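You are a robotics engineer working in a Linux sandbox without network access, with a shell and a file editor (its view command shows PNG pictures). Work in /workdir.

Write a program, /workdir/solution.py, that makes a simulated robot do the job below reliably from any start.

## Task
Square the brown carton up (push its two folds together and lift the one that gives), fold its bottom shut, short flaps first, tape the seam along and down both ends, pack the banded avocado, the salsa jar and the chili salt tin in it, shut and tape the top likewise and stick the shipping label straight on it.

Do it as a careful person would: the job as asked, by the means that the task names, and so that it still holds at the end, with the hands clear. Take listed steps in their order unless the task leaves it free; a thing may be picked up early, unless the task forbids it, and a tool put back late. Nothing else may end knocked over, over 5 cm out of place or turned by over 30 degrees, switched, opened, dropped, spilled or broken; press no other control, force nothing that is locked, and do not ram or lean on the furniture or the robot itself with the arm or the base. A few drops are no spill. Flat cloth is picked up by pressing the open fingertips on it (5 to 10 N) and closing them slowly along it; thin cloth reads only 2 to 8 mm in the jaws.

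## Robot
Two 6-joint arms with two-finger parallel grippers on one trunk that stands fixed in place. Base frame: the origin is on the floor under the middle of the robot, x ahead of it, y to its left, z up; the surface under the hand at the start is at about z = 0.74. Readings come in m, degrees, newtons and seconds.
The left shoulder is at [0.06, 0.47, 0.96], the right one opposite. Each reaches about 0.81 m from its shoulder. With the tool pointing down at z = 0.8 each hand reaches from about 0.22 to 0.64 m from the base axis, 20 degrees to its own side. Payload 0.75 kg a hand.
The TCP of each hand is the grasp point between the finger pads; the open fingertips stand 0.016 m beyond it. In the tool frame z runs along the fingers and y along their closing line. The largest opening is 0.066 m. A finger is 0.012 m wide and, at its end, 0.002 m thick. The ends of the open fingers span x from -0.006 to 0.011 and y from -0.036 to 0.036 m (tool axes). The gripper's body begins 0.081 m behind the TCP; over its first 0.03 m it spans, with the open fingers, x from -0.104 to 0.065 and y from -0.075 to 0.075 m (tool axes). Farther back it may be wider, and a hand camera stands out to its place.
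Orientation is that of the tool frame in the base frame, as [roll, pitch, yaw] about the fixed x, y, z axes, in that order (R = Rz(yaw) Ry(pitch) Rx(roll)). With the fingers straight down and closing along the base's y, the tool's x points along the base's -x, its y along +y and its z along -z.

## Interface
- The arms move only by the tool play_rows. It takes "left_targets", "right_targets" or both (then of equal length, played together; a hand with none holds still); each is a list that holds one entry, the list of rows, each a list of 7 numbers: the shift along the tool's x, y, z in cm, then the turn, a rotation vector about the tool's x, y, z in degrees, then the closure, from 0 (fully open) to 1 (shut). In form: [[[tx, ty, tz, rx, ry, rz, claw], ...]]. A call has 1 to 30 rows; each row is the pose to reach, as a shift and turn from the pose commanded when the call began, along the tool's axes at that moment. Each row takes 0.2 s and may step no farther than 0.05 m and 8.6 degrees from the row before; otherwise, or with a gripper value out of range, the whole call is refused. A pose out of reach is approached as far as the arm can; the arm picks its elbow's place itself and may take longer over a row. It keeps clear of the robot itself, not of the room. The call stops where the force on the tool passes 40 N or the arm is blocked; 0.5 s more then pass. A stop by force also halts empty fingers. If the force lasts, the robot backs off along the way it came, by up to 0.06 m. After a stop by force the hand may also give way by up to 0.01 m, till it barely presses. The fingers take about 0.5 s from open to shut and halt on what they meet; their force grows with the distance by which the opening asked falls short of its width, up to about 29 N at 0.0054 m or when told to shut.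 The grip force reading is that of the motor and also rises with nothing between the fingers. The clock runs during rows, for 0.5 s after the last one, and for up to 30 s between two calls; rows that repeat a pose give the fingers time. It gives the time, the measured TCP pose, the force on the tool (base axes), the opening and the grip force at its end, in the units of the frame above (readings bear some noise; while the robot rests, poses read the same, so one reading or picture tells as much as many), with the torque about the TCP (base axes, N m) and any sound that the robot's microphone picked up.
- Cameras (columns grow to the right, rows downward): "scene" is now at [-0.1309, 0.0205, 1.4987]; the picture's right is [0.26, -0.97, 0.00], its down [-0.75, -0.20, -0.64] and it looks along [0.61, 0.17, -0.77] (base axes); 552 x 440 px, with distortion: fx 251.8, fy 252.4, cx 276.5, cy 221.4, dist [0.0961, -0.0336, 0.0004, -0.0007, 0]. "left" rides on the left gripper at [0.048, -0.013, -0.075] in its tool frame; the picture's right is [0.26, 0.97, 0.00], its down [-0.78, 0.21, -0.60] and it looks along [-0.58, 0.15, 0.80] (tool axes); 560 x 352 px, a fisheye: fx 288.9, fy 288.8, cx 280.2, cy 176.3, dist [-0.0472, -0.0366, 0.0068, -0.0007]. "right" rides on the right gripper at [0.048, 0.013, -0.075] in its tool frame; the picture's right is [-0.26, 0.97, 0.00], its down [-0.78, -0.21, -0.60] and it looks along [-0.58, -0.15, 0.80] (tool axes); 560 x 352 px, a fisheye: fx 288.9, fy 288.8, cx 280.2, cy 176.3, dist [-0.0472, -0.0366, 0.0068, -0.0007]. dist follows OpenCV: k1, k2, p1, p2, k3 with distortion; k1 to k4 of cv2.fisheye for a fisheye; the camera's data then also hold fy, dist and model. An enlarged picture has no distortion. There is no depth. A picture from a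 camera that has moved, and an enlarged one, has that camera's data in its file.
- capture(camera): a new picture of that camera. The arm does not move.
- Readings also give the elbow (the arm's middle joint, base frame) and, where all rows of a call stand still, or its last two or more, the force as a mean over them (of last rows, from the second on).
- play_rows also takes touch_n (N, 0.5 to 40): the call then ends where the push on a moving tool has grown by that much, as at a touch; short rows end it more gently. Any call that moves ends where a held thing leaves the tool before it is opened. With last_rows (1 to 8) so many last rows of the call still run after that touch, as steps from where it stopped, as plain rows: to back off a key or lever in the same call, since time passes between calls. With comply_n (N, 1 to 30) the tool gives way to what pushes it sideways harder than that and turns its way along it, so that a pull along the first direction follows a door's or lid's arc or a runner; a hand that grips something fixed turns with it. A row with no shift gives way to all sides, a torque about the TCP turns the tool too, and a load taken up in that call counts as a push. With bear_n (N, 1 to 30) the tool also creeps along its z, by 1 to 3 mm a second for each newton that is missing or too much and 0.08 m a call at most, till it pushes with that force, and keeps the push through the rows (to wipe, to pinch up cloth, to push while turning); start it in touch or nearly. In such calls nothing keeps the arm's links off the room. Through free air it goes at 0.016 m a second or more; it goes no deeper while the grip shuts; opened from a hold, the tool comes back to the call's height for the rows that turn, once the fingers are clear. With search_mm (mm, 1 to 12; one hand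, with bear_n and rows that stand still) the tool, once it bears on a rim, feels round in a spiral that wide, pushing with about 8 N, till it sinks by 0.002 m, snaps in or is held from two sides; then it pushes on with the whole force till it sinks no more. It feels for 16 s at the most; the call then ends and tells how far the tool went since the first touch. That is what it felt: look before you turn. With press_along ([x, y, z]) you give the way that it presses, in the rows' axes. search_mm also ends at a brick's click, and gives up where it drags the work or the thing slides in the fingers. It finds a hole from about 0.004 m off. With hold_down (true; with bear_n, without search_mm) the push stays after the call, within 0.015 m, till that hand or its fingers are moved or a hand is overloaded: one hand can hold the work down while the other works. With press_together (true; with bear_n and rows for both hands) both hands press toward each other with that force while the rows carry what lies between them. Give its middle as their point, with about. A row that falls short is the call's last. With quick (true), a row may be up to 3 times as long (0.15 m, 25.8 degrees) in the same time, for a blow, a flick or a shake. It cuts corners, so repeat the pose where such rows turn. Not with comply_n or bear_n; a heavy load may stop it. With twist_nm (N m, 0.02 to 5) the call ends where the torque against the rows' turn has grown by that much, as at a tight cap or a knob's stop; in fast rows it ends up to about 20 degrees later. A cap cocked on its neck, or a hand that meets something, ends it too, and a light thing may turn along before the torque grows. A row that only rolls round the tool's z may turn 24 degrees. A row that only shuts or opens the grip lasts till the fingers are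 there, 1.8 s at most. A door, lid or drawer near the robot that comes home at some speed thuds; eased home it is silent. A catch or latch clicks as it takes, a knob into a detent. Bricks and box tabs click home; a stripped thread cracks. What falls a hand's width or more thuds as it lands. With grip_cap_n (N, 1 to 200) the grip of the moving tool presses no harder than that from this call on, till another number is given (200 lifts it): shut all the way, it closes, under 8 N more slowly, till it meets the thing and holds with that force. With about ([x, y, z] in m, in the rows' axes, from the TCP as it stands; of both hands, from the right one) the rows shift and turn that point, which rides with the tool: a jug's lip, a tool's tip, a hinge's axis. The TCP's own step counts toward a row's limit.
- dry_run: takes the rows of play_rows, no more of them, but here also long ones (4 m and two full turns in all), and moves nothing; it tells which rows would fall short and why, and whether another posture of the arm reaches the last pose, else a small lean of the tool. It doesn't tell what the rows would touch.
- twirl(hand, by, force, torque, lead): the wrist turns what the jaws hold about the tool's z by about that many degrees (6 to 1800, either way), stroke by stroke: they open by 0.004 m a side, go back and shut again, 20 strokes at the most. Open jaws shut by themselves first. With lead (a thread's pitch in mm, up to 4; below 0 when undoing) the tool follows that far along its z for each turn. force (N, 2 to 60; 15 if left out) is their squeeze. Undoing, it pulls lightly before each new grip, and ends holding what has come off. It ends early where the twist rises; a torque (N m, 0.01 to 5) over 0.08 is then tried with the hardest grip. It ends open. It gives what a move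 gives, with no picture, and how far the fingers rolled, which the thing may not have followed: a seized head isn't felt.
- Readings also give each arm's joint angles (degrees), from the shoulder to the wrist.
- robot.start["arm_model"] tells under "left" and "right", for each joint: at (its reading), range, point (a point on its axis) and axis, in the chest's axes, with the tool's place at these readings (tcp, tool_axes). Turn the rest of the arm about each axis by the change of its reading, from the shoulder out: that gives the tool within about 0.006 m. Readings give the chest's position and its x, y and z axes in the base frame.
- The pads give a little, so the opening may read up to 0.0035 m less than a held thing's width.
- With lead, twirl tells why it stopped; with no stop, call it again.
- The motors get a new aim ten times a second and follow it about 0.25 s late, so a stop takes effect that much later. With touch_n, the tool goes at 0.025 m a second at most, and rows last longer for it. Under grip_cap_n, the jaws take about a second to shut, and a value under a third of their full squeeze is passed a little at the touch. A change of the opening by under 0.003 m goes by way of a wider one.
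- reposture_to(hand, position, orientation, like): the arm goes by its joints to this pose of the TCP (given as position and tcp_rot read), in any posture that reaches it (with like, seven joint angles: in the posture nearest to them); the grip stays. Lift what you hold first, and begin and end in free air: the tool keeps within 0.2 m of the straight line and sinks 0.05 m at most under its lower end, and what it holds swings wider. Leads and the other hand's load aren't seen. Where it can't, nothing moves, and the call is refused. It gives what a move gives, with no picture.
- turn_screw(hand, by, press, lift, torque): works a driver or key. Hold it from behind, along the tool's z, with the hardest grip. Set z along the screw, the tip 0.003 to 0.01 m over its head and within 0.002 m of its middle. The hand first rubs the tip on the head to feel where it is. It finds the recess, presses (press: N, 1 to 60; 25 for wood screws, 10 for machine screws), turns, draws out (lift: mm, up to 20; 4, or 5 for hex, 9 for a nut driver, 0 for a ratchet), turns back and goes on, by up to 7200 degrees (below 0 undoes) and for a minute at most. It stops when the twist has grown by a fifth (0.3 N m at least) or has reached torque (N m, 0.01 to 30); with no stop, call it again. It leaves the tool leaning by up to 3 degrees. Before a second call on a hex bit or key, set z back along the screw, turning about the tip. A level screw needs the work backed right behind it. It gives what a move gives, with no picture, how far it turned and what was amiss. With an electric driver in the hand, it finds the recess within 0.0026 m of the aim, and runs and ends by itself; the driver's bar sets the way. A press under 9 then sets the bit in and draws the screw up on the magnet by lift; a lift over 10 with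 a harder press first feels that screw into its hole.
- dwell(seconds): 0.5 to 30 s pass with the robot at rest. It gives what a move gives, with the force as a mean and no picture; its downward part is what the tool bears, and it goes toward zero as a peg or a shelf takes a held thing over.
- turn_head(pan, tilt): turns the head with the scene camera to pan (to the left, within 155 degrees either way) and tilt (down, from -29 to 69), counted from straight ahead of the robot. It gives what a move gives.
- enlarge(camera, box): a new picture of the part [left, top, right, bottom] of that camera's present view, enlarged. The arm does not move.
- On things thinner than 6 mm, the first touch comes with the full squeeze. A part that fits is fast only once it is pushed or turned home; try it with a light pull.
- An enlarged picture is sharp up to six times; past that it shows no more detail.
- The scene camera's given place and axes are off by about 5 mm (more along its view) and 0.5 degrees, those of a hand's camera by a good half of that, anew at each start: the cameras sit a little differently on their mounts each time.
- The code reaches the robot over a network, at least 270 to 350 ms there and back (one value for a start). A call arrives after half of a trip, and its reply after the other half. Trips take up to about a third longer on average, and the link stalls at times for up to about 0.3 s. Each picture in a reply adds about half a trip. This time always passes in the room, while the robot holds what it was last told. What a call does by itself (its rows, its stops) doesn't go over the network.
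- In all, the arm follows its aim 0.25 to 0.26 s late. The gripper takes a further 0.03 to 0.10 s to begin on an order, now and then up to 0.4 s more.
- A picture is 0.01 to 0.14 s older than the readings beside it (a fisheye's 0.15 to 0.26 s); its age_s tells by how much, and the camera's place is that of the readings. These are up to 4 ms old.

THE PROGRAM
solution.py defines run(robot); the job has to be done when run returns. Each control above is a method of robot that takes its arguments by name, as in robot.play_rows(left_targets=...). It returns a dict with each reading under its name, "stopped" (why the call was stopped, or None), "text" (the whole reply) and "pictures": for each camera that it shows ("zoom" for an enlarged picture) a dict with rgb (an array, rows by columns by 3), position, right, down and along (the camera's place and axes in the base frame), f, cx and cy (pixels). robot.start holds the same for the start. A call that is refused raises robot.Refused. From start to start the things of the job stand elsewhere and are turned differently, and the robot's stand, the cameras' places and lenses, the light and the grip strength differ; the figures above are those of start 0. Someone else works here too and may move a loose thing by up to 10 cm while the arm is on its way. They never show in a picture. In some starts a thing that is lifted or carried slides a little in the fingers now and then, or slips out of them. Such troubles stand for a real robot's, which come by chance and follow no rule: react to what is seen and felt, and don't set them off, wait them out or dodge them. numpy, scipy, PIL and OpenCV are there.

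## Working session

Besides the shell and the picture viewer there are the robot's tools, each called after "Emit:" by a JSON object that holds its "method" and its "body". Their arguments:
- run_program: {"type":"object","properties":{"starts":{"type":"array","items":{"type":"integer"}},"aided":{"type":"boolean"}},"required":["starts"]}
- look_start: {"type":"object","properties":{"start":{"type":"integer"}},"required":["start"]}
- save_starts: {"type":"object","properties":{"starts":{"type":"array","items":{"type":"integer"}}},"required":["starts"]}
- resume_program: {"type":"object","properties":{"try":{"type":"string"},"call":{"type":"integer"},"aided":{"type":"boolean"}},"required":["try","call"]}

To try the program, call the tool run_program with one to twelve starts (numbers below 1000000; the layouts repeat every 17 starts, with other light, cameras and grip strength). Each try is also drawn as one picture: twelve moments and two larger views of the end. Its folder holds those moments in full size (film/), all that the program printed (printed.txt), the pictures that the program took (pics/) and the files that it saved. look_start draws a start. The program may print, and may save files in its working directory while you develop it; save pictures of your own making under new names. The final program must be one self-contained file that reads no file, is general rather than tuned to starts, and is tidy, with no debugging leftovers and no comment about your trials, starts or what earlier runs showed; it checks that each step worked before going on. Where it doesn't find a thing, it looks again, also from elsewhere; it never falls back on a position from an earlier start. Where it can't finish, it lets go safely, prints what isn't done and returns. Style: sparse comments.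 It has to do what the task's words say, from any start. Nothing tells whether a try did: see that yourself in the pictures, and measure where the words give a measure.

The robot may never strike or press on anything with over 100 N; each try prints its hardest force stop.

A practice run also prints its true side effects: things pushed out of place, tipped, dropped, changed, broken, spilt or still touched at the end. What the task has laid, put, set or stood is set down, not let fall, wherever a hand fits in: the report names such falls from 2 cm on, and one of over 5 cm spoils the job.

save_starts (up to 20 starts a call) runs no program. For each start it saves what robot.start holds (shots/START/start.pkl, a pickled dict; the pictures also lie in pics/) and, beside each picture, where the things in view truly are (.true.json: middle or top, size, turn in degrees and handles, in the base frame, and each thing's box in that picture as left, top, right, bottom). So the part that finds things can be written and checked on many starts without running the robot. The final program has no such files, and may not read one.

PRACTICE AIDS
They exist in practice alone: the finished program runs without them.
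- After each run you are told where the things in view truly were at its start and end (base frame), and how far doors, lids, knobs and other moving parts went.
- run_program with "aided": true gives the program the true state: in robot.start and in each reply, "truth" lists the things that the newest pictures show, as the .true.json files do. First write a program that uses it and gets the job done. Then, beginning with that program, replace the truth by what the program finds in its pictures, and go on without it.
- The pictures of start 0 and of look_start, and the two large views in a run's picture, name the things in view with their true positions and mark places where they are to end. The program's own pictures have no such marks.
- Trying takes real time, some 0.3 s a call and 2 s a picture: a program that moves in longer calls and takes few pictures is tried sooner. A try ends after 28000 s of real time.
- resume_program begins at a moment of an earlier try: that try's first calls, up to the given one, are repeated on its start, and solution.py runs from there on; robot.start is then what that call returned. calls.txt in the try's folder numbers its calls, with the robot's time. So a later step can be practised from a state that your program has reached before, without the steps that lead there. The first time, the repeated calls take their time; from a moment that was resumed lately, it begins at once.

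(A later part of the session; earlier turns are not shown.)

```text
truly, at the start (base frame, m): brown carton middle [0.379, -0.045, 0.742], turned -72.0 degrees; banded avocado middle [0.366, 0.208, 0.772], turned -95.0 degrees; brown carton inside top [0.337, -0.059, 0.813], turned -72.0 degrees; salsa jar middle [0.441, 0.253, 0.778], turned -95.0 degrees; chili salt tin middle [0.433, 0.164, 0.761], turned -95.0 degrees; shipping label middle [0.558, 0.145, 0.815], turned -108.0 degrees; goods tray middle [0.403, 0.212, 0.746], turned -95.0 degrees; brown carton left bottom flap middle [0.291, -0.042, 0.748], turned to 0.0 degrees (shut 90.0, open 0.0); brown carton front bottom flap middle [0.297, -0.071, 0.742], turned to 0.0 degrees (shut 90.0, open 0.0); brown carton left wall middle [0.37, -0.016, 0.748], turned to 2.0 degrees (shut 90.0, open 0.0); brown carton back bottom flap middle [0.339, -0.205, 0.751], turned to 0.0 degrees (shut 90.0, open 0.0); brown carton back wall middle [0.422, -0.178, 0.751], turned to 178.0 degrees (shut 90.0, open 0.0); brown carton left top flap middle [0.449, 0.009, 0.748], turned to 0.0 degrees (shut 90.0, open 0.0); brown carton front top flap middle [0.461, -0.019, 0.742], turned to 0.0 degrees (shut 90.0, open 0.0); brown carton back top flap middle [0.504, -0.152, 0.751], turned to 0.0 degrees (shut 90.0, open 0.0); label feeder middle [0.583, 0.137, 0.777], turned -108.0 degrees
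truly, at the end (base frame, m): brown carton middle [0.435, -0.105, 0.792], turned -30.0 degrees; banded avocado middle [0.388, -0.187, 0.771], turned 66.0 degrees; brown carton inside top [0.399, -0.167, 0.748], turned -30.0 degrees; salsa jar middle [0.439, -0.149, 0.78], turned -61.0 degrees; chili salt tin middle [0.396, -0.121, 0.762], turned -7.0 degrees; shipping label middle [0.558, 0.145, 0.815], turned -108.0 degrees; brown carton back top flap middle [0.377, -0.208, 0.868], turned to 46.0 degrees (shut 90.0, open 0.0); red tape gun middle [0.384, -0.631, 0.767], turned 44.0 degrees; brown carton back wall middle [0.364, -0.23, 0.793], turned to 90.8 degrees (shut 90.0, open 0.0); brown carton right top flap middle [0.457, -0.201, 0.841], turned to 87.0 degrees (shut 90.0, open 0.0); brown carton left top flap middle [0.343, -0.133, 0.841], turned to 87.2 degrees (shut 90.0, open 0.0); brown carton front top flap middle [0.422, -0.128, 0.867], turned to 48.5 degrees (shut 90.0, open 0.0); brown carton back bottom flap middle [0.382, -0.199, 0.742], turned to 89.9 degrees (shut 90.0, open 0.0); goods tray middle [0.403, 0.212, 0.746], turned -95.0 degrees
truly, parts that move: brown carton left bottom flap turns from 90 (shut) to 0 (open) degrees: 0 at the start, 0 to 116.7 on the way, 89.7 at the end; brown carton front bottom flap turns from 90 (shut) to 0 (open) degrees: 0 at the start, -1.7 to 90.3 on the way, 89.9 at the end; brown carton left wall turns from 90 (shut) to 0 (open) degrees: 2 at the start, 2 to 133.3 on the way, 89.2 at the end; brown carton back bottom flap turns from 90 (shut) to 0 (open) degrees: 0 at the start, -13.6 to 90.4 on the way, 89.9 at the end; brown carton back wall turns from 90 (shut) to 0 (open) degrees: 178 at the start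, 46.7 to 178 on the way, 90.8 at the end; brown carton left top flap turns from 90 (shut) to 0 (open) degrees: 0 at the start, 0 to 118.6 on the way, 87.2 at the end; brown carton front top flap turns from 90 (shut) to 0 (open) degrees: 0 at the start, -13 to 90 on the way, 48.5 at the end; brown carton back top flap turns from 90 (shut) to 0 (open) degrees: 0 at the start, -8.5 to 80.3 on the way, 46 at the end
The tape gun stays where it fell, since the tape gun was not found.
Stopped, since the tape gun was not found. Not done: taping the top, sticking the label on

start 122: the program ran to its end; ended at 1451 s after 604 calls; force stops 0; side effects: none; picture: runs/089_start122/film.png
truly, at the start (base frame, m): banded avocado middle [0.43, 0.184, 0.772], turned -7.0 degrees; brown carton inside top [0.376, -0.012, 0.813], turned -86.0 degrees; salsa jar middle [0.386, 0.259, 0.778], turned -7.0 degrees; chili salt tin middle [0.475, 0.249, 0.761], turned -7.0 degrees; shipping label middle [0.614, 0.235, 0.815], turned -94.0 degrees; brown carton left bottom flap middle [0.336, 0.016, 0.748], turned to 0.0 degrees (shut 90.0, open 0.0); brown carton front bottom flap middle [0.335, -0.015, 0.742], turned to 0.0 degrees (shut 90.0, open 0.0); brown carton back bottom flap middle [0.345, -0.154, 0.751], turned to 0.0 degrees (shut 90.0, open 0.0); brown carton left wall middle [0.419, 0.022, 0.748], turned to 2.0 degrees (shut 90.0, open 0.0); brown carton back wall middle [0.431, -0.148, 0.751], turned to 178.0 degrees (shut 90.0, open 0.0); goods tray middle [0.427, 0.22, 0.746], turned -7.0 degrees; brown carton left top flap middle [0.501, 0.028, 0.748], turned to 0.0 degrees (shut 90.0, open 0.0); brown carton front top flap middle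 [0.507, -0.002, 0.742], turned to 0.0 degrees (shut 90.0, open 0.0); brown carton back top flap middle [0.517, -0.141, 0.751], turned to 0.0 degrees (shut 90.0, open 0.0)
truly, at the end (base frame, m): brown carton middle [0.412, -0.096, 0.792], turned -36.0 degrees; banded avocado middle [0.353, -0.188, 0.771], turned -67.0 degrees; brown carton inside top [0.37, -0.155, 0.748], turned -36.0 degrees; salsa jar middle [0.4, -0.136, 0.769], turned -50.0 degrees; chili salt tin middle [0.365, -0.099, 0.763], turned 62.0 degrees; shipping label middle [0.393, -0.141, 0.845], turned -126.0 degrees; brown carton back top flap middle [0.351, -0.185, 0.843], turned to 89.9 degrees (shut 90.0, open 0.0); brown carton back wall middle [0.33, -0.214, 0.792], turned to 91.0 degrees (shut 90.0, open 0.0); brown carton right top flap middle [0.424, -0.195, 0.839], turned to 90.0 degrees (shut 90.0, open 0.0); red tape gun middle [0.496, -0.368, 0.769], turned 18.0 degrees; brown carton right wall middle [0.454, -0.215, 0.792], turned to 89.0 degrees (shut 90.0, open 0.0); brown carton left top flap middle [0.318, -0.116, 0.839], turned to 90.0 degrees (shut 90.0, open 0.0); brown carton front top flap middle [0.392, -0.125, 0.843], turned to 90.3 degrees (shut 90.0, open 0.0); goods tray middle [0.427, 0.22, 0.746], turned -7.0 degrees; brown carton back bottom flap middle [0.351, -0.185, 0.742], turned to 90.0 degrees (shut 90.0, open 0.0)
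truly, parts that move: brown carton left bottom flap turns from 90 (shut) to 0 (open) degrees: 0 at the start, 0 to 117.1 on the way, 89.7 at the end; brown carton front bottom flap turns from 90 (shut) to 0 (open) degrees: 0 at the start, -1.6 to 90.3 on the way, 90 at the end; brown carton back bottom flap turns from 90 (shut) to 0 (open) degrees: 0 at the start, -13.8 to 90.4 on the way, 90 at the end; brown carton left wall turns from 90 (shut) to 0 (open) degrees: 2 at the start, 2 to 130.6 on the way, 89 at the end; brown carton back wall turns from 90 (shut) to 0 (open) degrees: 178 at the start, 49.4 to 178 on the way, 91 at the end; brown carton left top flap turns from 90 (shut) to 0 (open) degrees: 0 at the start, 0 to 117.9 on the way, 90 at the end; brown carton front top flap turns from 90 (shut) to 0 (open) degrees: 0 at the start, -14 to 90.3 on the way, 90.3 at the end; brown carton back top flap turns from 90 (shut) to 0 (open) degrees: 0 at the start, -7.2 to 90.3 on the way, 89.9 at the end

start 123: the program ran to its end; ended at 1435 s after 608 calls; force stops 0; side effects: none; picture: runs/089_start123/film.png
truly, at the start (base frame, m): brown carton middle [0.421, -0.201, 0.742], turned -65.0 degrees; banded avocado middle [0.355, 0.155, 0.772], turned -94.0 degrees; brown carton inside top [0.38, -0.22, 0.813], turned -65.0 degrees; salsa jar middle [0.429, 0.202, 0.778], turned -94.0 degrees; chili salt tin middle [0.423, 0.112, 0.761], turned -94.0 degrees; shipping label middle [0.551, 0.036, 0.815], turned -82.0 degrees; goods tray middle [0.392, 0.16, 0.746], turned -94.0 degrees; brown carton left bottom flap middle [0.333, -0.209, 0.748], turned to 0.0 degrees (shut 90.0, open 0.0); brown carton front bottom flap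 middle [0.343, -0.238, 0.742], turned to 0.0 degrees (shut 90.0, open 0.0); brown carton left wall middle [0.408, -0.174, 0.748], turned to 2.0 degrees (shut 90.0, open 0.0); brown carton back bottom flap middle [0.401, -0.365, 0.751], turned to 0.0 degrees (shut 90.0, open 0.0); label feeder middle [0.576, 0.039, 0.777], turned -82.0 degrees; brown carton back wall middle [0.48, -0.328, 0.751], turned to 178.0 degrees (shut 90.0, open 0.0); brown carton left top flap middle [0.483, -0.14, 0.748], turned to 0.0 degrees (shut 90.0, open 0.0); brown carton front top flap middle [0.499, -0.165, 0.742], turned to 0.0 degrees (shut 90.0, open 0.0); brown carton back top flap middle [0.558, -0.292, 0.751], turned to 0.0 degrees (shut 90.0, open 0.0)
truly, at the end (base frame, m): brown carton middle [0.43, -0.114, 0.792], turned -35.0 degrees; banded avocado middle [0.379, -0.201, 0.771], turned -102.0 degrees; brown carton inside top [0.389, -0.173, 0.748], turned -35.0 degrees; salsa jar middle [0.427, -0.157, 0.779], turned -102.0 degrees; chili salt tin middle [0.378, -0.127, 0.763], turned -73.0 degrees; shipping label middle [0.41, -0.156, 0.846], turned -124.0 degrees; brown carton back top flap middle [0.368, -0.203, 0.843], turned to 89.8 degrees (shut 90.0, open 0.0); red tape gun middle [0.446, -0.551, 0.769], turned 8.0 degrees; brown carton back wall middle [0.348, -0.232, 0.792], turned to 90.4 degrees (shut 90.0, open 0.0); brown carton right top flap middle [0.443, -0.212, 0.839], turned to 90.0 degrees (shut 90.0, open 0.0); linen caddy middle [0.537, 0.52, 0.764], turned -90.0 degrees; brown carton right wall middle [0.472, -0.232, 0.792], turned to 89.6 degrees (shut 90.0, open 0.0); brown carton left top flap middle [0.335, -0.135, 0.839], turned to 90.0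 degrees (shut 90.0, open 0.0); brown carton front top flap middle [0.409, -0.143, 0.843], turned to 90.4 degrees (shut 90.0, open 0.0); caddy knob middle [0.395, 0.737, 0.761], turned -90.0 degrees; brown carton back bottom flap middle [0.368, -0.203, 0.742], turned to 90.0 degrees (shut 90.0, open 0.0)
truly, parts that move: brown carton left bottom flap turns from 90 (shut) to 0 (open) degrees: 0 at the start, 0 to 121 on the way, 89.7 at the end; brown carton front bottom flap turns from 90 (shut) to 0 (open) degrees: 0 at the start, 0 to 90.3 on the way, 90 at the end; brown carton left wall turns from 90 (shut) to 0 (open) degrees: 2 at the start, 2 to 134 on the way, 89.6 at the end; brown carton back bottom flap turns from 90 (shut) to 0 (open) degrees: 0 at the start, -12.6 to 90.4 on the way, 90 at the end; brown carton back wall turns from 90 (shut) to 0 (open) degrees: 178 at the start, 46 to 178 on the way, 90.4 at the end; brown carton left top flap turns from 90 (shut) to 0 (open) degrees: 0 at the start, 0 to 122.1 on the way, 90 at the end; brown carton front top flap turns from 90 (shut) to 0 (open) degrees: 0 at the start, -13 to 90.4 on the way, 90.4 at the end; brown carton back top flap turns from 90 (shut) to 0 (open) degrees: 0 at the start, -10.7 to 90.4 on the way, 89.8 at the end

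start 124: the program ran to its end; ended at 1493 s after 627 calls; force stops 0; side effects: none; picture: runs/089_start124/film.png
truly, at the start (base frame, m): brown carton middle [0.493, -0.204, 0.742], turned -104.0 degrees; banded avocado middle [0.369, 0.06, 0.772], turned -103.0 degrees; brown carton inside top [0.45, -0.194, 0.813], turned -104.0 degrees; salsa jar middle [0.449, 0.095, 0.778], turned -103.0 degrees; chili salt tin middle [0.429, 0.008, 0.761], turned -103.0 degrees; shipping label middle [0.584, 0.075, 0.815], turned -103.0 degrees; goods tray middle [0.406, 0.059, 0.746], turned -103.0 degrees; brown carton left bottom flap middle [0.42, -0.155, 0.748], turned to 0.0 degrees (shut 90.0, open 0.0); brown carton front bottom flap middle [0.41, -0.184, 0.742], turned to 0.0 degrees (shut 90.0, open 0.0); brown carton back bottom flap middle [0.377, -0.32, 0.751], turned to 0.0 degrees (shut 90.0, open 0.0); label feeder middle [0.609, 0.069, 0.777], turned -103.0 degrees; brown carton left wall middle [0.501, -0.175, 0.748], turned to 2.0 degrees (shut 90.0, open 0.0); brown carton back wall middle [0.46, -0.34, 0.751], turned to 178.0 degrees (shut 90.0, open 0.0); brown carton left top flap middle [0.581, -0.194, 0.748], turned to 0.0 degrees (shut 90.0, open 0.0); brown carton front top flap middle [0.577, -0.224, 0.742], turned to 0.0 degrees (shut 90.0, open 0.0); brown carton back top flap middle [0.544, -0.36, 0.751], turned to 0.0 degrees (shut 90.0, open 0.0)
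truly, at the end (base frame, m): brown carton middle [0.428, -0.115, 0.792], turned -35.0 degrees; banded avocado middle [0.373, -0.191, 0.771], turned 69.0 degrees; brown carton inside top [0.387, -0.173, 0.748], turned -35.0 degrees; salsa jar middle [0.428, -0.154, 0.779], turned -114.0 degrees; chili salt tin middle [0.378, -0.123, 0.763], turned -124.0 degrees; shipping label middle [0.41, -0.161, 0.845], turned -124.0 degrees; brown carton back top flap middle [0.367, -0.204, 0.843], turned to 89.8 degrees (shut 90.0, open 0.0); brown carton back wall middle [0.347, -0.233, 0.792], turned to 90.8 degrees (shut 90.0, open 0.0); brown carton right top flap middle [0.441, -0.212, 0.839], turned to 90.0 degrees (shut 90.0, open 0.0); red tape gun middle [0.503, -0.589, 0.769], turned 16.0 degrees; brown carton right wall middle [0.47, -0.233, 0.792], turned to 89.2 degrees (shut 90.0, open 0.0); brown carton left top flap middle [0.333, -0.135, 0.839], turned to 90.0 degrees (shut 90.0, open 0.0); brown carton front top flap middle [0.407, -0.144, 0.843], turned to 90.3 degrees (shut 90.0, open 0.0); brown carton back bottom flap middle [0.367, -0.204, 0.742], turned to 90.0 degrees (shut 90.0, open 0.0); caddy knob middle [0.445, 0.737, 0.761], turned -90.0 degrees; linen caddy middle [0.587, 0.52, 0.764], turned -90.0 degrees
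truly, parts that move: brown carton left bottom flap turns from 90 (shut) to 0 (open) degrees: 0 at the start, 0 to 123.3 on the way, 89.7 at the end; brown carton front bottom flap turns from 90 (shut) to 0 (open) degrees: 0 at the start, -1.5 to 90.3 on the way, 90 at the end; brown carton back bottom flap turns from 90 (shut) to 0 (open) degrees: 0 at the start, -13.1 to 90.4 on the way, 90 at the end; brown carton left wall turns from 90 (shut) to 0 (open) degrees: 2 at the start, 2 to 131.3 on the way, 89.2 at the end; brown carton back wall turns from 90 (shut) to 0 (open) degrees: 178 at the start, 48.7 to 178 on the way, 90.8 at the end; brown carton left top flap turns from 90 (shut) to 0 (open) degrees: 0 at the start, 0 to 122.6 on the way, 90 at the end; brown carton front top flap turns from 90 (shut) to 0 (open) degrees: 0 at the start, -14 to 90.4 on the way, 90.3 at the end; brown carton back top flap turns from 90 (shut) to 0 (open) degrees: 0 at the start, -10.8 to 90.3 on the way, 89.8 at the end

start 125: the program ran to its end; ended at 1311 s after 553 calls; force stops 0; side effects: none; picture: runs/089_start125/film.png
truly, at the start (base frame, m): brown carton middle [0.39, -0.112, 0.742], turned -107.0 degrees; banded avocado middle [0.333, 0.13, 0.772], turned -97.0 degrees; brown carton inside top [0.347, -0.099, 0.813], turned -107.0 degrees; salsa jar middle [0.408, 0.174, 0.778], turned -97.0 degrees; chili salt tin middle [0.398, 0.085, 0.761], turned -97.0 degrees; shipping label middle [0.537, 0.163, 0.815], turned -115.0 degrees; brown carton front bottom flap middle [0.307, -0.086, 0.742], turned to 0.0 degrees (shut 90.0, open 0.0); brown carton left bottom flap middle [0.32, -0.059, 0.748], turned to 0.0 degrees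 (shut 90.0, open 0.0); brown carton back bottom flap middle [0.266, -0.22, 0.751], turned to 0.0 degrees (shut 90.0, open 0.0); brown carton left wall middle [0.399, -0.083, 0.748], turned to 2.0 degrees (shut 90.0, open 0.0); brown carton back wall middle [0.348, -0.246, 0.751], turned to 178.0 degrees (shut 90.0, open 0.0); brown carton left top flap middle [0.477, -0.108, 0.748], turned to 0.0 degrees (shut 90.0, open 0.0); brown carton front top flap middle [0.472, -0.138, 0.742], turned to 0.0 degrees (shut 90.0, open 0.0); brown carton back top flap middle [0.43, -0.271, 0.751], turned to 0.0 degrees (shut 90.0, open 0.0); goods tray middle [0.369, 0.133, 0.746], turned -97.0 degrees; label feeder middle [0.56, 0.152, 0.777], turned -115.0 degrees
truly, at the end (base frame, m): brown carton middle [0.427, -0.109, 0.792], turned -36.0 degrees; banded avocado middle [0.37, -0.19, 0.771], turned 66.0 degrees; brown carton inside top [0.385, -0.167, 0.748], turned -36.0 degrees; salsa jar middle [0.426, -0.147, 0.779], turned -110.0 degrees; chili salt tin middle [0.375, -0.118, 0.763], turned -145.0 degrees; shipping label middle [0.408, -0.153, 0.845], turned -126.0 degrees; red tape gun middle [0.452, -0.456, 0.769], turned 15.0 degrees; brown carton back top flap middle [0.365, -0.197, 0.843], turned to 89.8 degrees (shut 90.0, open 0.0); brown carton back wall middle [0.344, -0.226, 0.792], turned to 90.8 degrees (shut 90.0, open 0.0); brown carton right top flap middle [0.439, -0.207, 0.839], turned to 90.0 degrees (shut 90.0, open 0.0); brown carton right wall middle [0.468, -0.227, 0.792], turned to 89.2 degrees (shut 90.0, open 0.0); brown carton left top flap middle [0.332, -0.128, 0.839], turned to 90.0 degrees (shut 90.0, open 0.0); brown carton front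 top flap middle [0.406, -0.138, 0.843], turned to 90.3 degrees (shut 90.0, open 0.0); linen caddy middle [0.537, 0.62, 0.764], turned -90.0 degrees; brown carton back bottom flap middle [0.365, -0.197, 0.742], turned to 90.0 degrees (shut 90.0, open 0.0)
truly, parts that move: brown carton front bottom flap turns from 90 (shut) to 0 (open) degrees: 0 at the start, -4.8 to 90.3 on the way, 90 at the end; brown carton left bottom flap turns from 90 (shut) to 0 (open) degrees: 0 at the start, 0 to 122 on the way, 89.7 at the end; brown carton back bottom flap turns from 90 (shut) to 0 (open) degrees: 0 at the start, -16.6 to 90.4 on the way, 90 at the end; brown carton left wall turns from 90 (shut) to 0 (open) degrees: 2 at the start, 2 to 131.9 on the way, 89.2 at the end; brown carton back wall turns from 90 (shut) to 0 (open) degrees: 178 at the start, 48.1 to 178 on the way, 90.8 at the end; brown carton left top flap turns from 90 (shut) to 0 (open) degrees: 0 at the start, 0 to 117.4 on the way, 90 at the end; brown carton front top flap turns from 90 (shut) to 0 (open) degrees: 0 at the start, -17.1 to 90.4 on the way, 90.3 at the end; brown carton back top flap turns from 90 (shut) to 0 (open) degrees: 0 at the start, -8.3 to 90.3 on the way, 89.8 at the end

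start 126: the program ran to its end; ended at 2124 s after 849 calls; force stops 0; side effects: none; picture: runs/089_start126/film.png
truly, at the start (base frame, m): banded avocado middle [0.385, 0.098, 0.772], turned 105.0 degrees; brown carton inside top [0.443, -0.178, 0.813], turned -89.0 degrees; salsa jar middle [0.331, 0.03, 0.778], turned 105.0 degrees; chili salt tin middle [0.308, 0.117, 0.761], turned 105.0 degrees; shipping label middle [0.552, 0.011, 0.815], turned -75.0 degrees; goods tray middle [0.352, 0.082, 0.746], turned 105.0 degrees; brown carton left bottom flap middle [0.405, -0.148, 0.748], turned to 0.0 degrees (shut 90.0, open 0.0); brown carton front bottom flap middle [0.401, -0.178, 0.742], turned to 0.0 degrees (shut 90.0, open 0.0); brown carton back bottom flap middle [0.403, -0.318, 0.751], turned to 0.0 degrees (shut 90.0, open 0.0); brown carton left wall middle [0.487, -0.147, 0.748], turned to 2.0 degrees (shut 90.0, open 0.0); brown carton back wall middle [0.489, -0.317, 0.751], turned to 178.0 degrees (shut 90.0, open 0.0); label feeder middle [0.577, 0.018, 0.777], turned -75.0 degrees; brown carton left top flap middle [0.57, -0.146, 0.748], turned to 0.0 degrees (shut 90.0, open 0.0); brown carton front top flap middle [0.574, -0.176, 0.742], turned to 0.0 degrees (shut 90.0, open 0.0); brown carton back top flap middle [0.575, -0.316, 0.751], turned to 0.0 degrees (shut 90.0, open 0.0)
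truly, at the end (base frame, m): brown carton middle [0.419, -0.159, 0.792], turned -35.0 degrees; banded avocado middle [0.361, -0.233, 0.771], turned 66.0 degrees; brown carton inside top [0.379, -0.218, 0.748], turned -35.0 degrees; salsa jar middle [0.418, -0.198, 0.779], turned 99.0 degrees; chili salt tin middle [0.372, -0.166, 0.763], turned 165.0 degrees; shipping label middle [0.552, 0.011, 0.815], turned -75.0 degrees; brown carton back top flap middle [0.359, -0.249, 0.843], turned to 90.1 degrees (shut 90.0, open 0.0); brown carton back wall middle [0.338, -0.278, 0.792], turned to 90.3 degrees (shut 90.0, open 0.0); brown carton right top flap middle [0.433, -0.256, 0.839], turned to 90.0 degrees (shut 90.0, open 0.0); red tape gun middle [0.429, -0.572, 0.769], turned 16.0 degrees; brown carton left top flap middle [0.324, -0.181, 0.839], turned to 90.0 degrees (shut 90.0, open 0.0); brown carton front top flap middle [0.399, -0.189, 0.843], turned to 90.3 degrees (shut 90.0, open 0.0); brown carton right wall middle [0.463, -0.277, 0.792], turned to 89.7 degrees (shut 90.0, open 0.0); linen caddy middle [0.537, 0.52, 0.764], turned -90.0 degrees; brown carton back bottom flap middle [0.359, -0.249, 0.742], turned to 90.0 degrees (shut 90.0, open 0.0); caddy knob middle [0.395, 0.737, 0.761], turned -90.0 degrees
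truly, parts that move: brown carton left bottom flap turns from 90 (shut) to 0 (open) degrees: 0 at the start, 0 to 110.7 on the way, 89.7 at the end; brown carton front bottom flap turns from 90 (shut) to 0 (open) degrees: 0 at the start, -1.5 to 90.3 on the way, 90 at the end; brown carton back bottom flap turns from 90 (shut) to 0 (open) degrees: 0 at the start, -14.6 to 90.4 on the way, 90 at the end; brown carton left wall turns from 90 (shut) to 0 (open) degrees: 2 at the start, 2 to 131.4 on the way, 89.7 at the end; brown carton back wall turns from 90 (shut) to 0 (open) degrees: 178 at the start, 48.6 to 178 on the way, 90.3 at the end; brown carton left top flap turns from 90 (shut) to 0 (open) degrees: 0 at the start, 0 to 114.7 on the way, 90 at the end; brown carton front top flap turns from 90 (shut) to 0 (open) degrees: 0 at the start, -14.1 to 90.3 on the way, 90.3 at the end; brown carton back top flap turns from 90 (shut) to 0 (open) degrees: 0 at the start, -9.8 to 90.3 on the way, 90.1 at the end
Stopped, since the tape did not take. Not done: taping the top, sticking the label on
```

```bash
cd /workdir; for d in runs/089_start*; do echo $d $(cat $d/printed.txt | head -3) $(wc -l < $d/calls.txt); done; cat tmp/tail.py tmp/pick.py
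```

```text
runs/089_start115 634
runs/089_start116 745
runs/089_start117 639
runs/089_start118 573
runs/089_start119 577
runs/089_start120 596
runs/089_start121 The tape gun stays where it fell, since the tape gun was not found. Stopped, since the tape gun was not found. Not done: taping the top, sticking the label on 518
runs/089_start122 604
runs/089_start123 608
runs/089_start124 627
runs/089_start125 553
runs/089_start126 Stopped, since the tape did not take. Not done: taping the top, sticking the label on 849
import sys,glob,os,subprocess
d,a,b=sys.argv[1],int(sys.argv[2]),int(sys.argv[3]); cols=sys.argv[4] if len(sys.argv)>4 else '6'; k=sys.argv[5] if len(sys.argv)>5 else '0.42'
F=sorted(glob.glob('/workdir/runs/%s/pics/*zoom.png'%d),key=lambda f:int(os.path.basename(f).split('_')[0]))
E=[l.split() for l in open('/workdir/runs/%s/calls.txt'%d) if l.strip().endswith('enlarge')][-len(F):]
import cv2,numpy as np
S=[(int(e[0]),f) for e,f in zip(E,F) if a<=int(e[0])<=b]; k=float(k); c=int(cols); ims=[]
for n,f in S:
    im=cv2.imread(f); s=k*min(552/im.shape[1],443/im.shape[0]); im=cv2.resize(im,None,fx=s,fy=s,interpolation=cv2.INTER_AREA)
    o=np.zeros((int(443*k)+1,int(552*k)+1,3),np.uint8); o[:im.shape[0],:im.shape[1]]=im; cv2.putText(o,str(n),(4,16),0,.55,(0,255,255),2); ims.append(o)
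while len(ims)%c: ims.append(ims[0]*0)
cv2.imwrite('/workdir/tmp/m.png',np.vstack([np.hstack(ims[i:i+c]) for i in range(0,len(ims),c)])); print(len(S))
import sys,glob,os,cv2,numpy as np
c=int(sys.argv[1]); k=float(sys.argv[2]); ims=[]
for a in sys.argv[3:]:
    d,ns=a.split(':'); d=d if '_' in d else '086_start'+d
    F=sorted(glob.glob('/workdir/runs/%s/pics/*zoom.png'%d),key=lambda f:int(os.path.basename(f).split('_')[0]))
    E=[int(l.split()[0]) for l in open('/workdir/runs/%s/calls.txt'%d) if l.strip().endswith('enlarge')][-len(F):]
    for n in ns.split(','):
        im=cv2.imread(F[E.index(int(n))]); s=k*min(552/im.shape[1],443/im.shape[0]); im=cv2.resize(im,None,fx=s,fy=s,interpolation=cv2.INTER_AREA); im=(255*(im/255)**.75).astype(np.uint8)
        o=np.zeros((int(443*k)+1,int(552*k)+1,3),np.uint8); o[:im.shape[0],:im.shape[1]]=im; cv2.putText(o,d[-3:]+':'+n,(4,16),0,.55,(0,255,255),2); ims.append(o)
while len(ims)%c: ims.append(ims[0]*0)
cv2.imwrite('/workdir/tmp/m.png',np.vstack([np.hstack(ims[i:i+c]) for i in range(0,len(ims),c)]))
```

```bash
cd /workdir && python3 tmp/tail.py 089_start121 195 518 7 0.4; cp tmp/m.png tmp/m121.png; python3 tmp/tail.py 089_start126 520 849 7 0.4; cp tmp/m.png tmp/m126.png; cat src/40_sight.py
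```

```text
56
66


# ---------------------------------------------------------------- finding things by their colours

# Bounds of brightness, red over green and green over blue, as logarithms relative to the table's wood.
TONES = {'card': ((-0.1, 0.44), (-0.135, -0.05), (-0.26, -0.04)),
         'tray': ((-0.2, 0.9), (-0.25, -0.11), (-0.32, 0)),
         'yellow': ((-0.9, 0.8), (-0.2, 0.3), (0.42, 4)),
         'gold': ((-0.9, 0.7), (-0.26, -0.02), (-0.05, 0.5)),
         'salsa': ((-3, -0.2), (0.2, 1.5), (-0.4, 0.6)),
         'peel': ((-3, -0.2), (-0.8, -0.23), (-0.36, 0.7)),
         'red': ((-2, 0.4), (0.45, 3), (-0.7, -0.05)),
         'tape': ((-1.6, 0.3), (0.05, 0.35), (0.2, 1.1)),
         'white': ((0.35, 2), (-0.42, -0.19), (-0.62, -0.28)),
         'slate': ((-3, 0), (-0.8, -0.24), (-1, -0.4)),
         'shade': ((-3, -0.05), (-0.3, 0.2), (-0.4, 0.3))}


def tones(rgb):
    level = np.log(cv2.GaussianBlur(rgb, (0, 0), 0.8) + 8)
    return np.stack([level.mean(-1), level[..., 0] - level[..., 1], level[..., 1] - level[..., 2]], -1)


def wood_tone(view):
    """The table is the most strongly coloured of the large surfaces in front of the robot."""
    seen = sample(tones(view.rgb), view.project(lattice((300, 620), (-620, 320), (740, 740))))
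    colour = seen[:, 1] + seen[:, 2]
    low, high = np.percentile(colour, (60, 88))
    return np.median(seen[(colour > low) & (colour < high)], 0)


def likeness(view, wood, name):
    low, high = np.array(TONES[name]).T + wood
    tone = tones(view.rgb)
    return np.clip(np.minimum(tone - low, high - tone) / vec(0.2, 0.04, 0.08) + 0.5, 0, 1).min(-1).astype(np.float32)


def cuboid(*spans):
    return np.stack(np.meshgrid(*spans), -1).reshape(-1, 3) / 1000


def drum(radius, heights, x=0, y=0, arc=range(0, 360, 15)):
    return np.array([(x + radius * cos(a), y + radius * sin(a), z) for a in arc for z in heights]) / 1000


class Thing:
    """Something that lies on the table, made of convex parts (corners, tone, weight) about its place."""

    def __init__(self, name, height, parts, period=360):
        self.name, self.height, self.parts, self.period = name, height, parts, period
        self.radius = max(np.linalg.norm(corners, axis=1).max() for corners, _, weight in parts if weight)
        self.place, self.yaw, self.score = None, 0, 0

    def blocks(self):
        blocks = []
        for corners, _, _ in self.parts:
            low, high = np.r_[corners.min(0)[:2], TABLE - self.place[2]], corners.max(0)
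            size = high - low + 0.004
            blocks.append(Block(self.place + rz(self.yaw) @ (low + high) / 2, rz(self.yaw), size,
                                size[:2].min() / 2 if len(corners) > 8 else 0.004))
        return blocks

    def match(self, view, wood, near, reach, yaws, pitch):
        """Tries every place within reach of near and every yaw; the parts must show and stand out from round them."""
        near, rim = vec(near[0], near[1], self.height), max(2, int(0.008 / pitch))
        half = int(1.2 * self.radius / pitch) + rim + 2
        ticks = np.arange(-half - int(reach / pitch), half + int(reach / pitch) + 1) * pitch
        pixels = view.project(near + np.stack(np.meshgrid(ticks, ticks, 0.0), -1)[:, :, 0])
        parts = [part for part in self.parts if part[2]]
        plans = {tone: sample(likeness(view, wood, tone), pixels, cv2.BORDER_CONSTANT) for _, tone, _ in parts}
        self.score = -1
        for yaw in yaws:
            total = 0
            for corners, tone, weight in parts:
                outline = (view.lift(view.project(near + corners @ rz(yaw).T), self.height) - near)[:, :2] / pitch + half
                inside = np.zeros((2 * half + 1,) * 2, np.uint8)
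                cv2.fillConvexPoly(inside, cv2.convexHull(np.int32(outline * 16)), 255, cv2.LINE_AA, 4)
                ring = cv2.dilate(inside, cv2.getStructuringElement(cv2.MORPH_ELLIPSE, (2 * rim + 1,) * 2)) - inside
                kernel = np.float32(inside / inside.sum() - 0.7 * ring / ring.sum())
                total = total + weight * cv2.matchTemplate(plans[tone], kernel, cv2.TM_CCORR)
            _, score, _, (i, j) = cv2.minMaxLoc(total)
            if score > self.score:
                self.score, self.yaw, self.place = score, wrap(yaw), near + vec(ticks[i + half], ticks[j + half], 0)

    def search(self, view, wood, near, reach):
        self.match(view, wood, near, reach, np.arange(0, self.period, min(15, 1 / self.radius)), self.radius / 30 + 0.001)

    def refine(self, view, wood):
        for reach, steps in ((0.012, np.arange(-12, 13, 3)), (0.004, np.arange(-2, 2.1, 0.5))):
            self.match(view, wood, self.place, reach, self.yaw + (steps if self.period > 1 else vec(0)),
                       min(0.001, self.radius / 80))


def egg():
    """The avocado, with its widest section at x = 0."""
    rings = [((47 if a < 90 else 36) * cos(a), 27 * sin(a)) for a in range(0, 181, 15)]
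    return np.array([(x, r * cos(a), r * sin(a)) for x, r in rings for a in range(0, 360, 20)]) / 1000


GOODS = ('tin', 'avocado', 'jar')
TRAY_FLOOR, LABEL_HEIGHT = TABLE + 0.005, TABLE + 0.075


def known_things():
    return {thing.name: thing for thing in (
        Thing('flat carton', TABLE + 0.01, [(cuboid((-170, 170), (-120, 120), (0,)), 'card', 0.85)]
              + [(cuboid((-33, -26), (52 * s, 118 * s), (0,)), 'shade', 0.075) for s in (-1, 1)]),
        Thing('tray', TABLE + 0.013, [(cuboid((-100, 100), (-80, 80), (-8, 0)), 'tray', 1)], 180),
        Thing('avocado', TRAY_FLOOR + 0.027, [(egg(), 'peel', 1.2), (cuboid((-6, 6), (-14, 14), (25,)), 'peel', -0.15)]),
        Thing('jar', TRAY_FLOOR + 0.066, [(drum(21.5, (0,)), 'gold', 0.8), (drum(22, (-32,)), 'yellow', -0.5),
                                          (drum(24, (-19, -24), arc=range(150, 221, 10)), 'salsa', 0.4),
                                          (drum(25, (-14,)), 'salsa', 0)], 1),
        Thing('tin', TRAY_FLOOR + 0.032, [(drum(24, (-32, 0)), 'yellow', 1)], 1),
        Thing('label', LABEL_HEIGHT, [(cuboid((-57, 57), (-38, 38), (0,)), 'white', 0.7),
                                      (cuboid((-31, 82), (-60, 60), (-70, 0)), 'slate', 0.3)]),
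        Thing('tape gun', TABLE + 0.029, [(cuboid((-153, -33), (-28.5, -6.5), (-18, 18)), 'red', 0.45),
                                          (drum(36, (25,), 33.5, 7.5), 'red', 0.35),
                                          (drum(55, (-24, 24), 33.5, 7.5), 'tape', 0.2),
                                          (cuboid((85, 153), (-62, -25), (-29, 29)), 'slate', 0)]))}
```

View /workdir/tmp/m121.png

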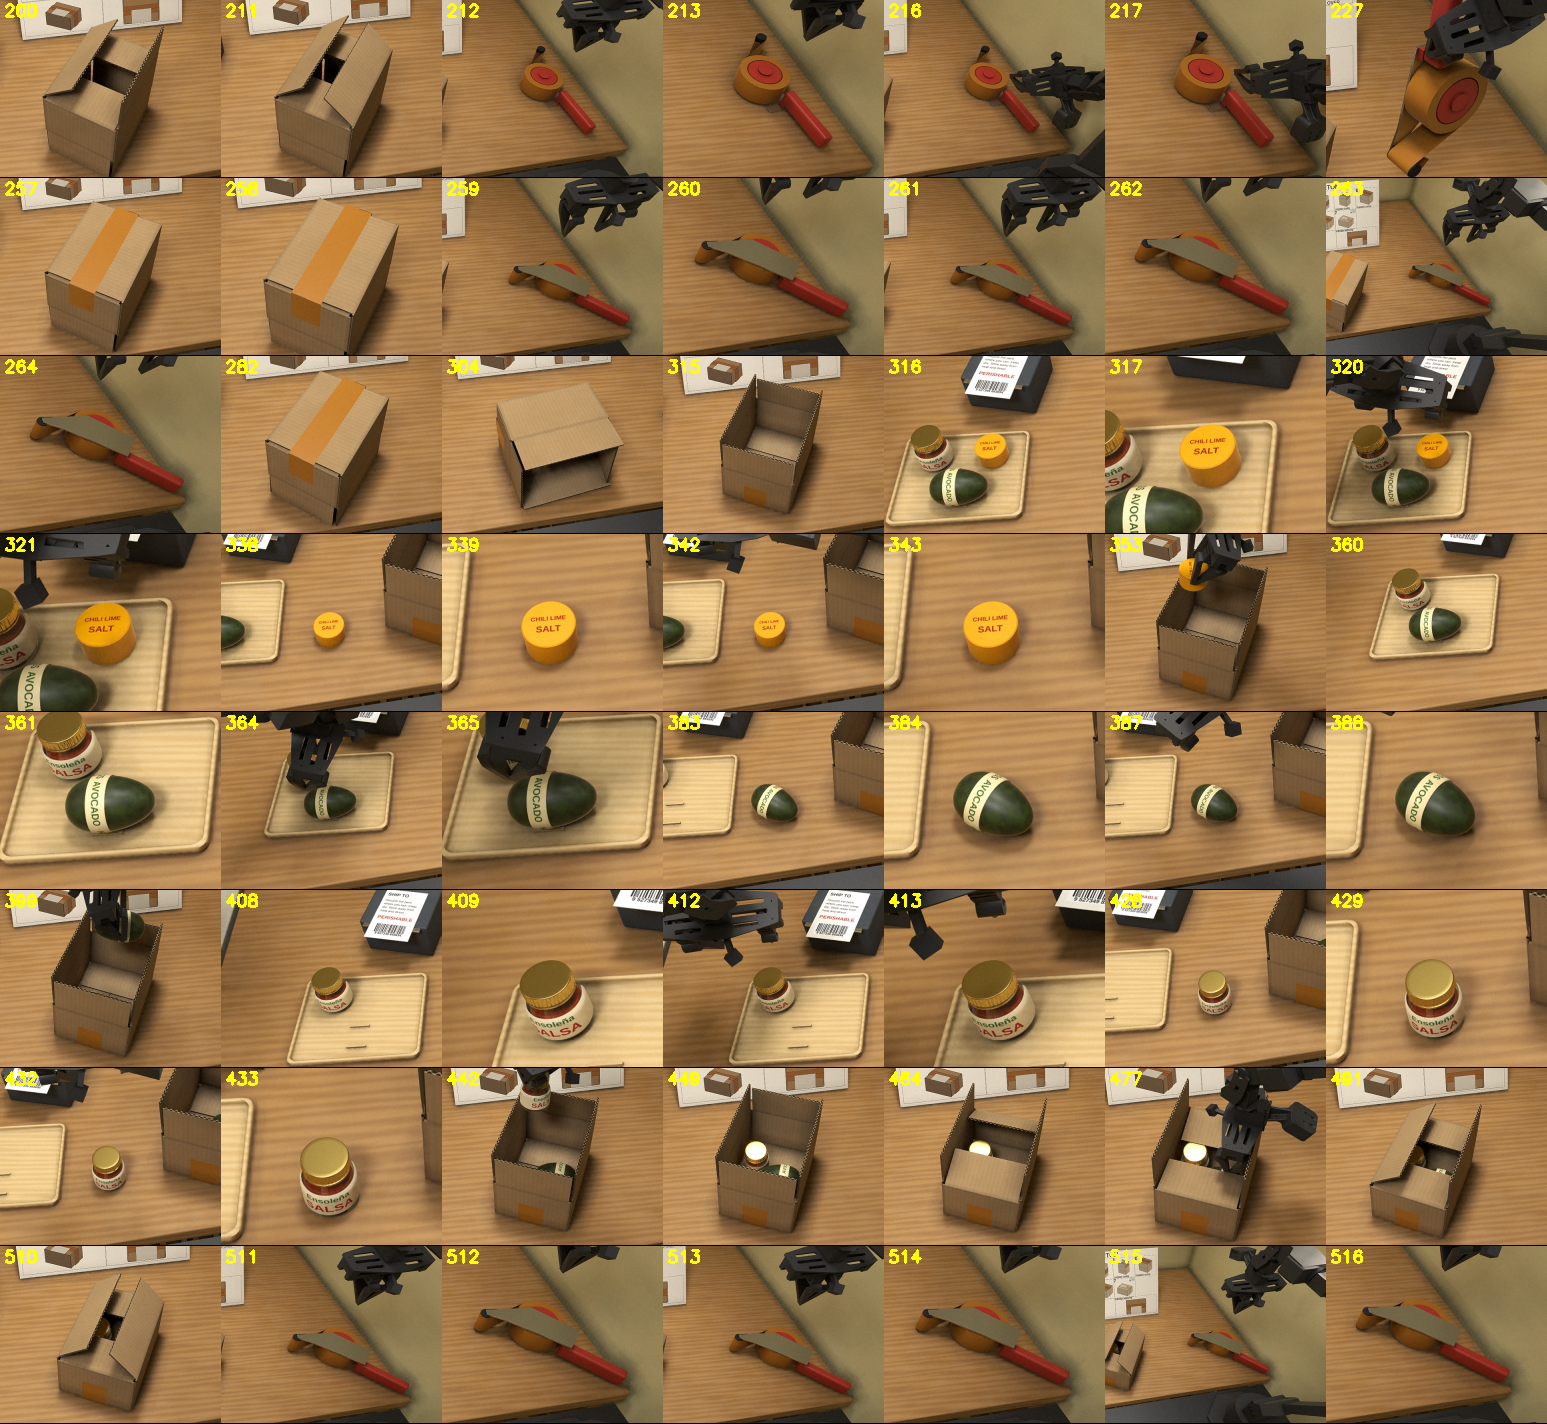

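View /workdir/tmp/m126.png

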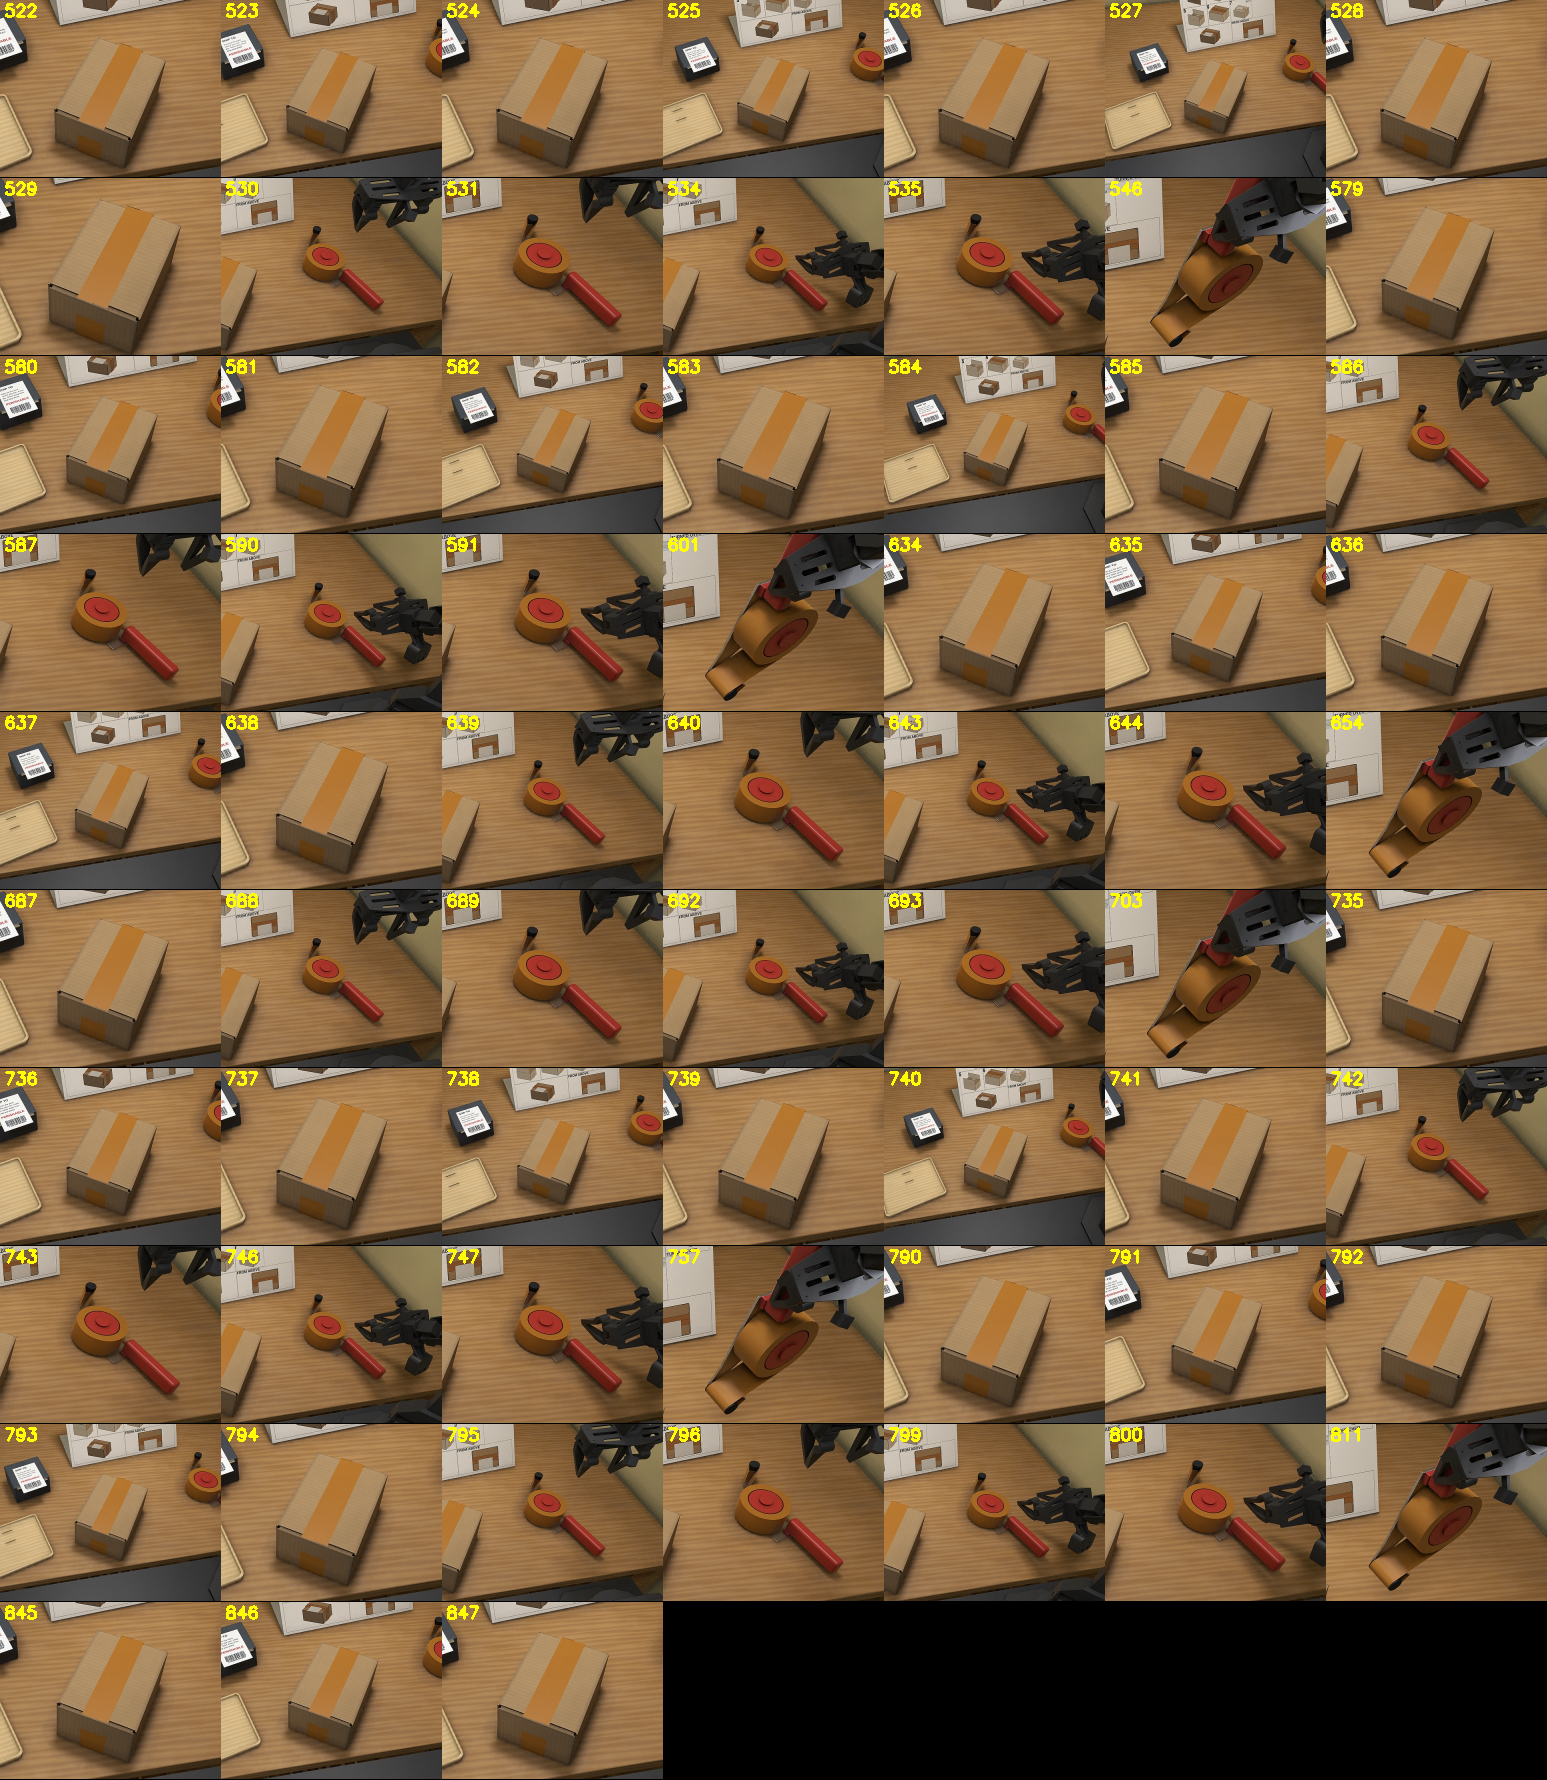

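```bash
cd /workdir && sed -n '487,522p;546,580p' runs/089_start126/calls.txt | tr '\n' ';' ; echo; sed -n '227,257p' runs/089_start121/calls.txt | tr '\n' ';'; echo; for s in 115 116 117 118 119 120 122 123 124 125 126; do python3 - $s <<'E'
import sys,glob,os,json
s=sys.argv[1]; d='/workdir/runs/089_start'+s
E=[int(l.split()[0]) for l in open(d+'/calls.txt') if l.strip().endswith('enlarge')]
g=[(a,b-a) for a,b in zip(E,E[1:]) if b-a>=27]
print(s,g,E[-3:])
E
done; python3 tmp/pick.py 2 1.3 089_start126:529,847; cp tmp/m.png tmp/m1.png
```

```text
487 1160.8 s play_rows;488 1162.8 s play_rows;489 1169.3 s play_rows;490 1170.5 s play_rows;491 1170.9 s enlarge;492 1178.1 s play_rows;493 1179.2 s play_rows;494 1182.1 s play_rows;495 1186.5 s play_rows;496 1188.5 s play_rows;497 1192.3 s play_rows;498 1196.9 s play_rows;499 1200.3 s play_rows;500 1205.7 s play_rows;501 1210.2 s play_rows;502 1212.0 s play_rows;503 1217.5 s play_rows;504 1219.8 s play_rows;505 1223.1 s play_rows;506 1225.6 s play_rows;507 1227.5 s play_rows;508 1229.0 s play_rows;509 1234.3 s play_rows;510 1235.8 s play_rows;511 1238.3 s play_rows;512 1245.2 s play_rows;513 1247.9 s play_rows;514 1249.7 s play_rows;515 1251.6 s play_rows;516 1254.2 s play_rows;517 1256.5 s play_rows;518 1258.3 s play_rows;519 1260.3 s play_rows;520 1262.1 s play_rows;521 1268.9 s play_rows;522 1269.3 s enlarge;546 1313.5 s enlarge;547 1320.5 s play_rows;548 1322.1 s play_rows;549 1323.1 s play_rows;550 1324.2 s play_rows;551 1327.0 s play_rows;552 1331.3 s play_rows;553 1333.4 s play_rows;554 1336.9 s play_rows;555 1341.7 s play_rows;556 1345.0 s play_rows;557 1350.3 s play_rows;558 1354.8 s play_rows;559 1356.7 s play_rows;560 1362.4 s play_rows;561 1364.7 s play_rows;562 1368.1 s play_rows;563 1370.6 s play_rows;564 1372.5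 s play_rows;565 1373.7 s play_rows;566 1378.9 s play_rows;567 1380.1 s play_rows;568 1382.6 s play_rows;569 1389.5 s play_rows;570 1392.1 s play_rows;571 1394.1 s play_rows;572 1395.3 s play_rows;573 1398.0 s play_rows;574 1400.3 s play_rows;575 1402.0 s play_rows;576 1403.9 s play_rows;577 1405.3 s play_rows;578 1412.2 s play_rows;579 1412.5 s enlarge;580 1414.2 s enlarge;
227 488.1 s enlarge;228 494.5 s play_rows;229 496.1 s play_rows;230 497.1 s play_rows;231 499.9 s play_rows;232 504.2 s play_rows;233 506.2 s play_rows;234 509.8 s play_rows;235 514.5 s play_rows;236 517.7 s play_rows;237 523.0 s play_rows;238 527.4 s play_rows;239 529.4 s play_rows;240 535.0 s play_rows;241 537.4 s play_rows;242 540.6 s play_rows;243 543.1 s play_rows;244 544.7 s play_rows;245 546.1 s play_rows;246 551.0 s play_rows;247 552.3 s play_rows;248 554.7 s play_rows;249 561.5 s play_rows;250 563.8 s play_rows;251 565.6 s play_rows;252 568.1 s play_rows;253 569.7 s play_rows;254 571.1 s play_rows;255 572.8 s play_rows;256 579.6 s play_rows;257 580.0 s enlarge;
115 [(104, 45), (238, 31), (552, 32), (601, 32)] [601, 633, 634]
116 [(104, 27), (158, 27), (194, 29), (230, 38), (361, 33), (649, 39), (709, 35)] [709, 744, 745]
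117 [(102, 36), (233, 32), (285, 32), (554, 32), (605, 33)] [605, 638, 639]
118 [(79, 36), (205, 32), (492, 31), (540, 32)] [540, 572, 573]
119 [(80, 33), (206, 33), (494, 29), (544, 32)] [544, 576, 577]
120 [(107, 35), (235, 34), (510, 33), (562, 33)] [562, 595, 596]
122 [(79, 34), (218, 32), (503, 27), (570, 33)] [570, 603, 604]
123 [(79, 38), (221, 30), (521, 33), (575, 32)] [575, 607, 608]
124 [(149, 44), (290, 30), (541, 34), (594, 32)] [594, 626, 627]
125 [(64, 36), (197, 34), (468, 33), (518, 34)] [518, 552, 553]
126 [(107, 35), (235, 32), (491, 31), (546, 33), (601, 33), (654, 33), (703, 32), (757, 33), (811, 34)] [845, 846, 847]
```

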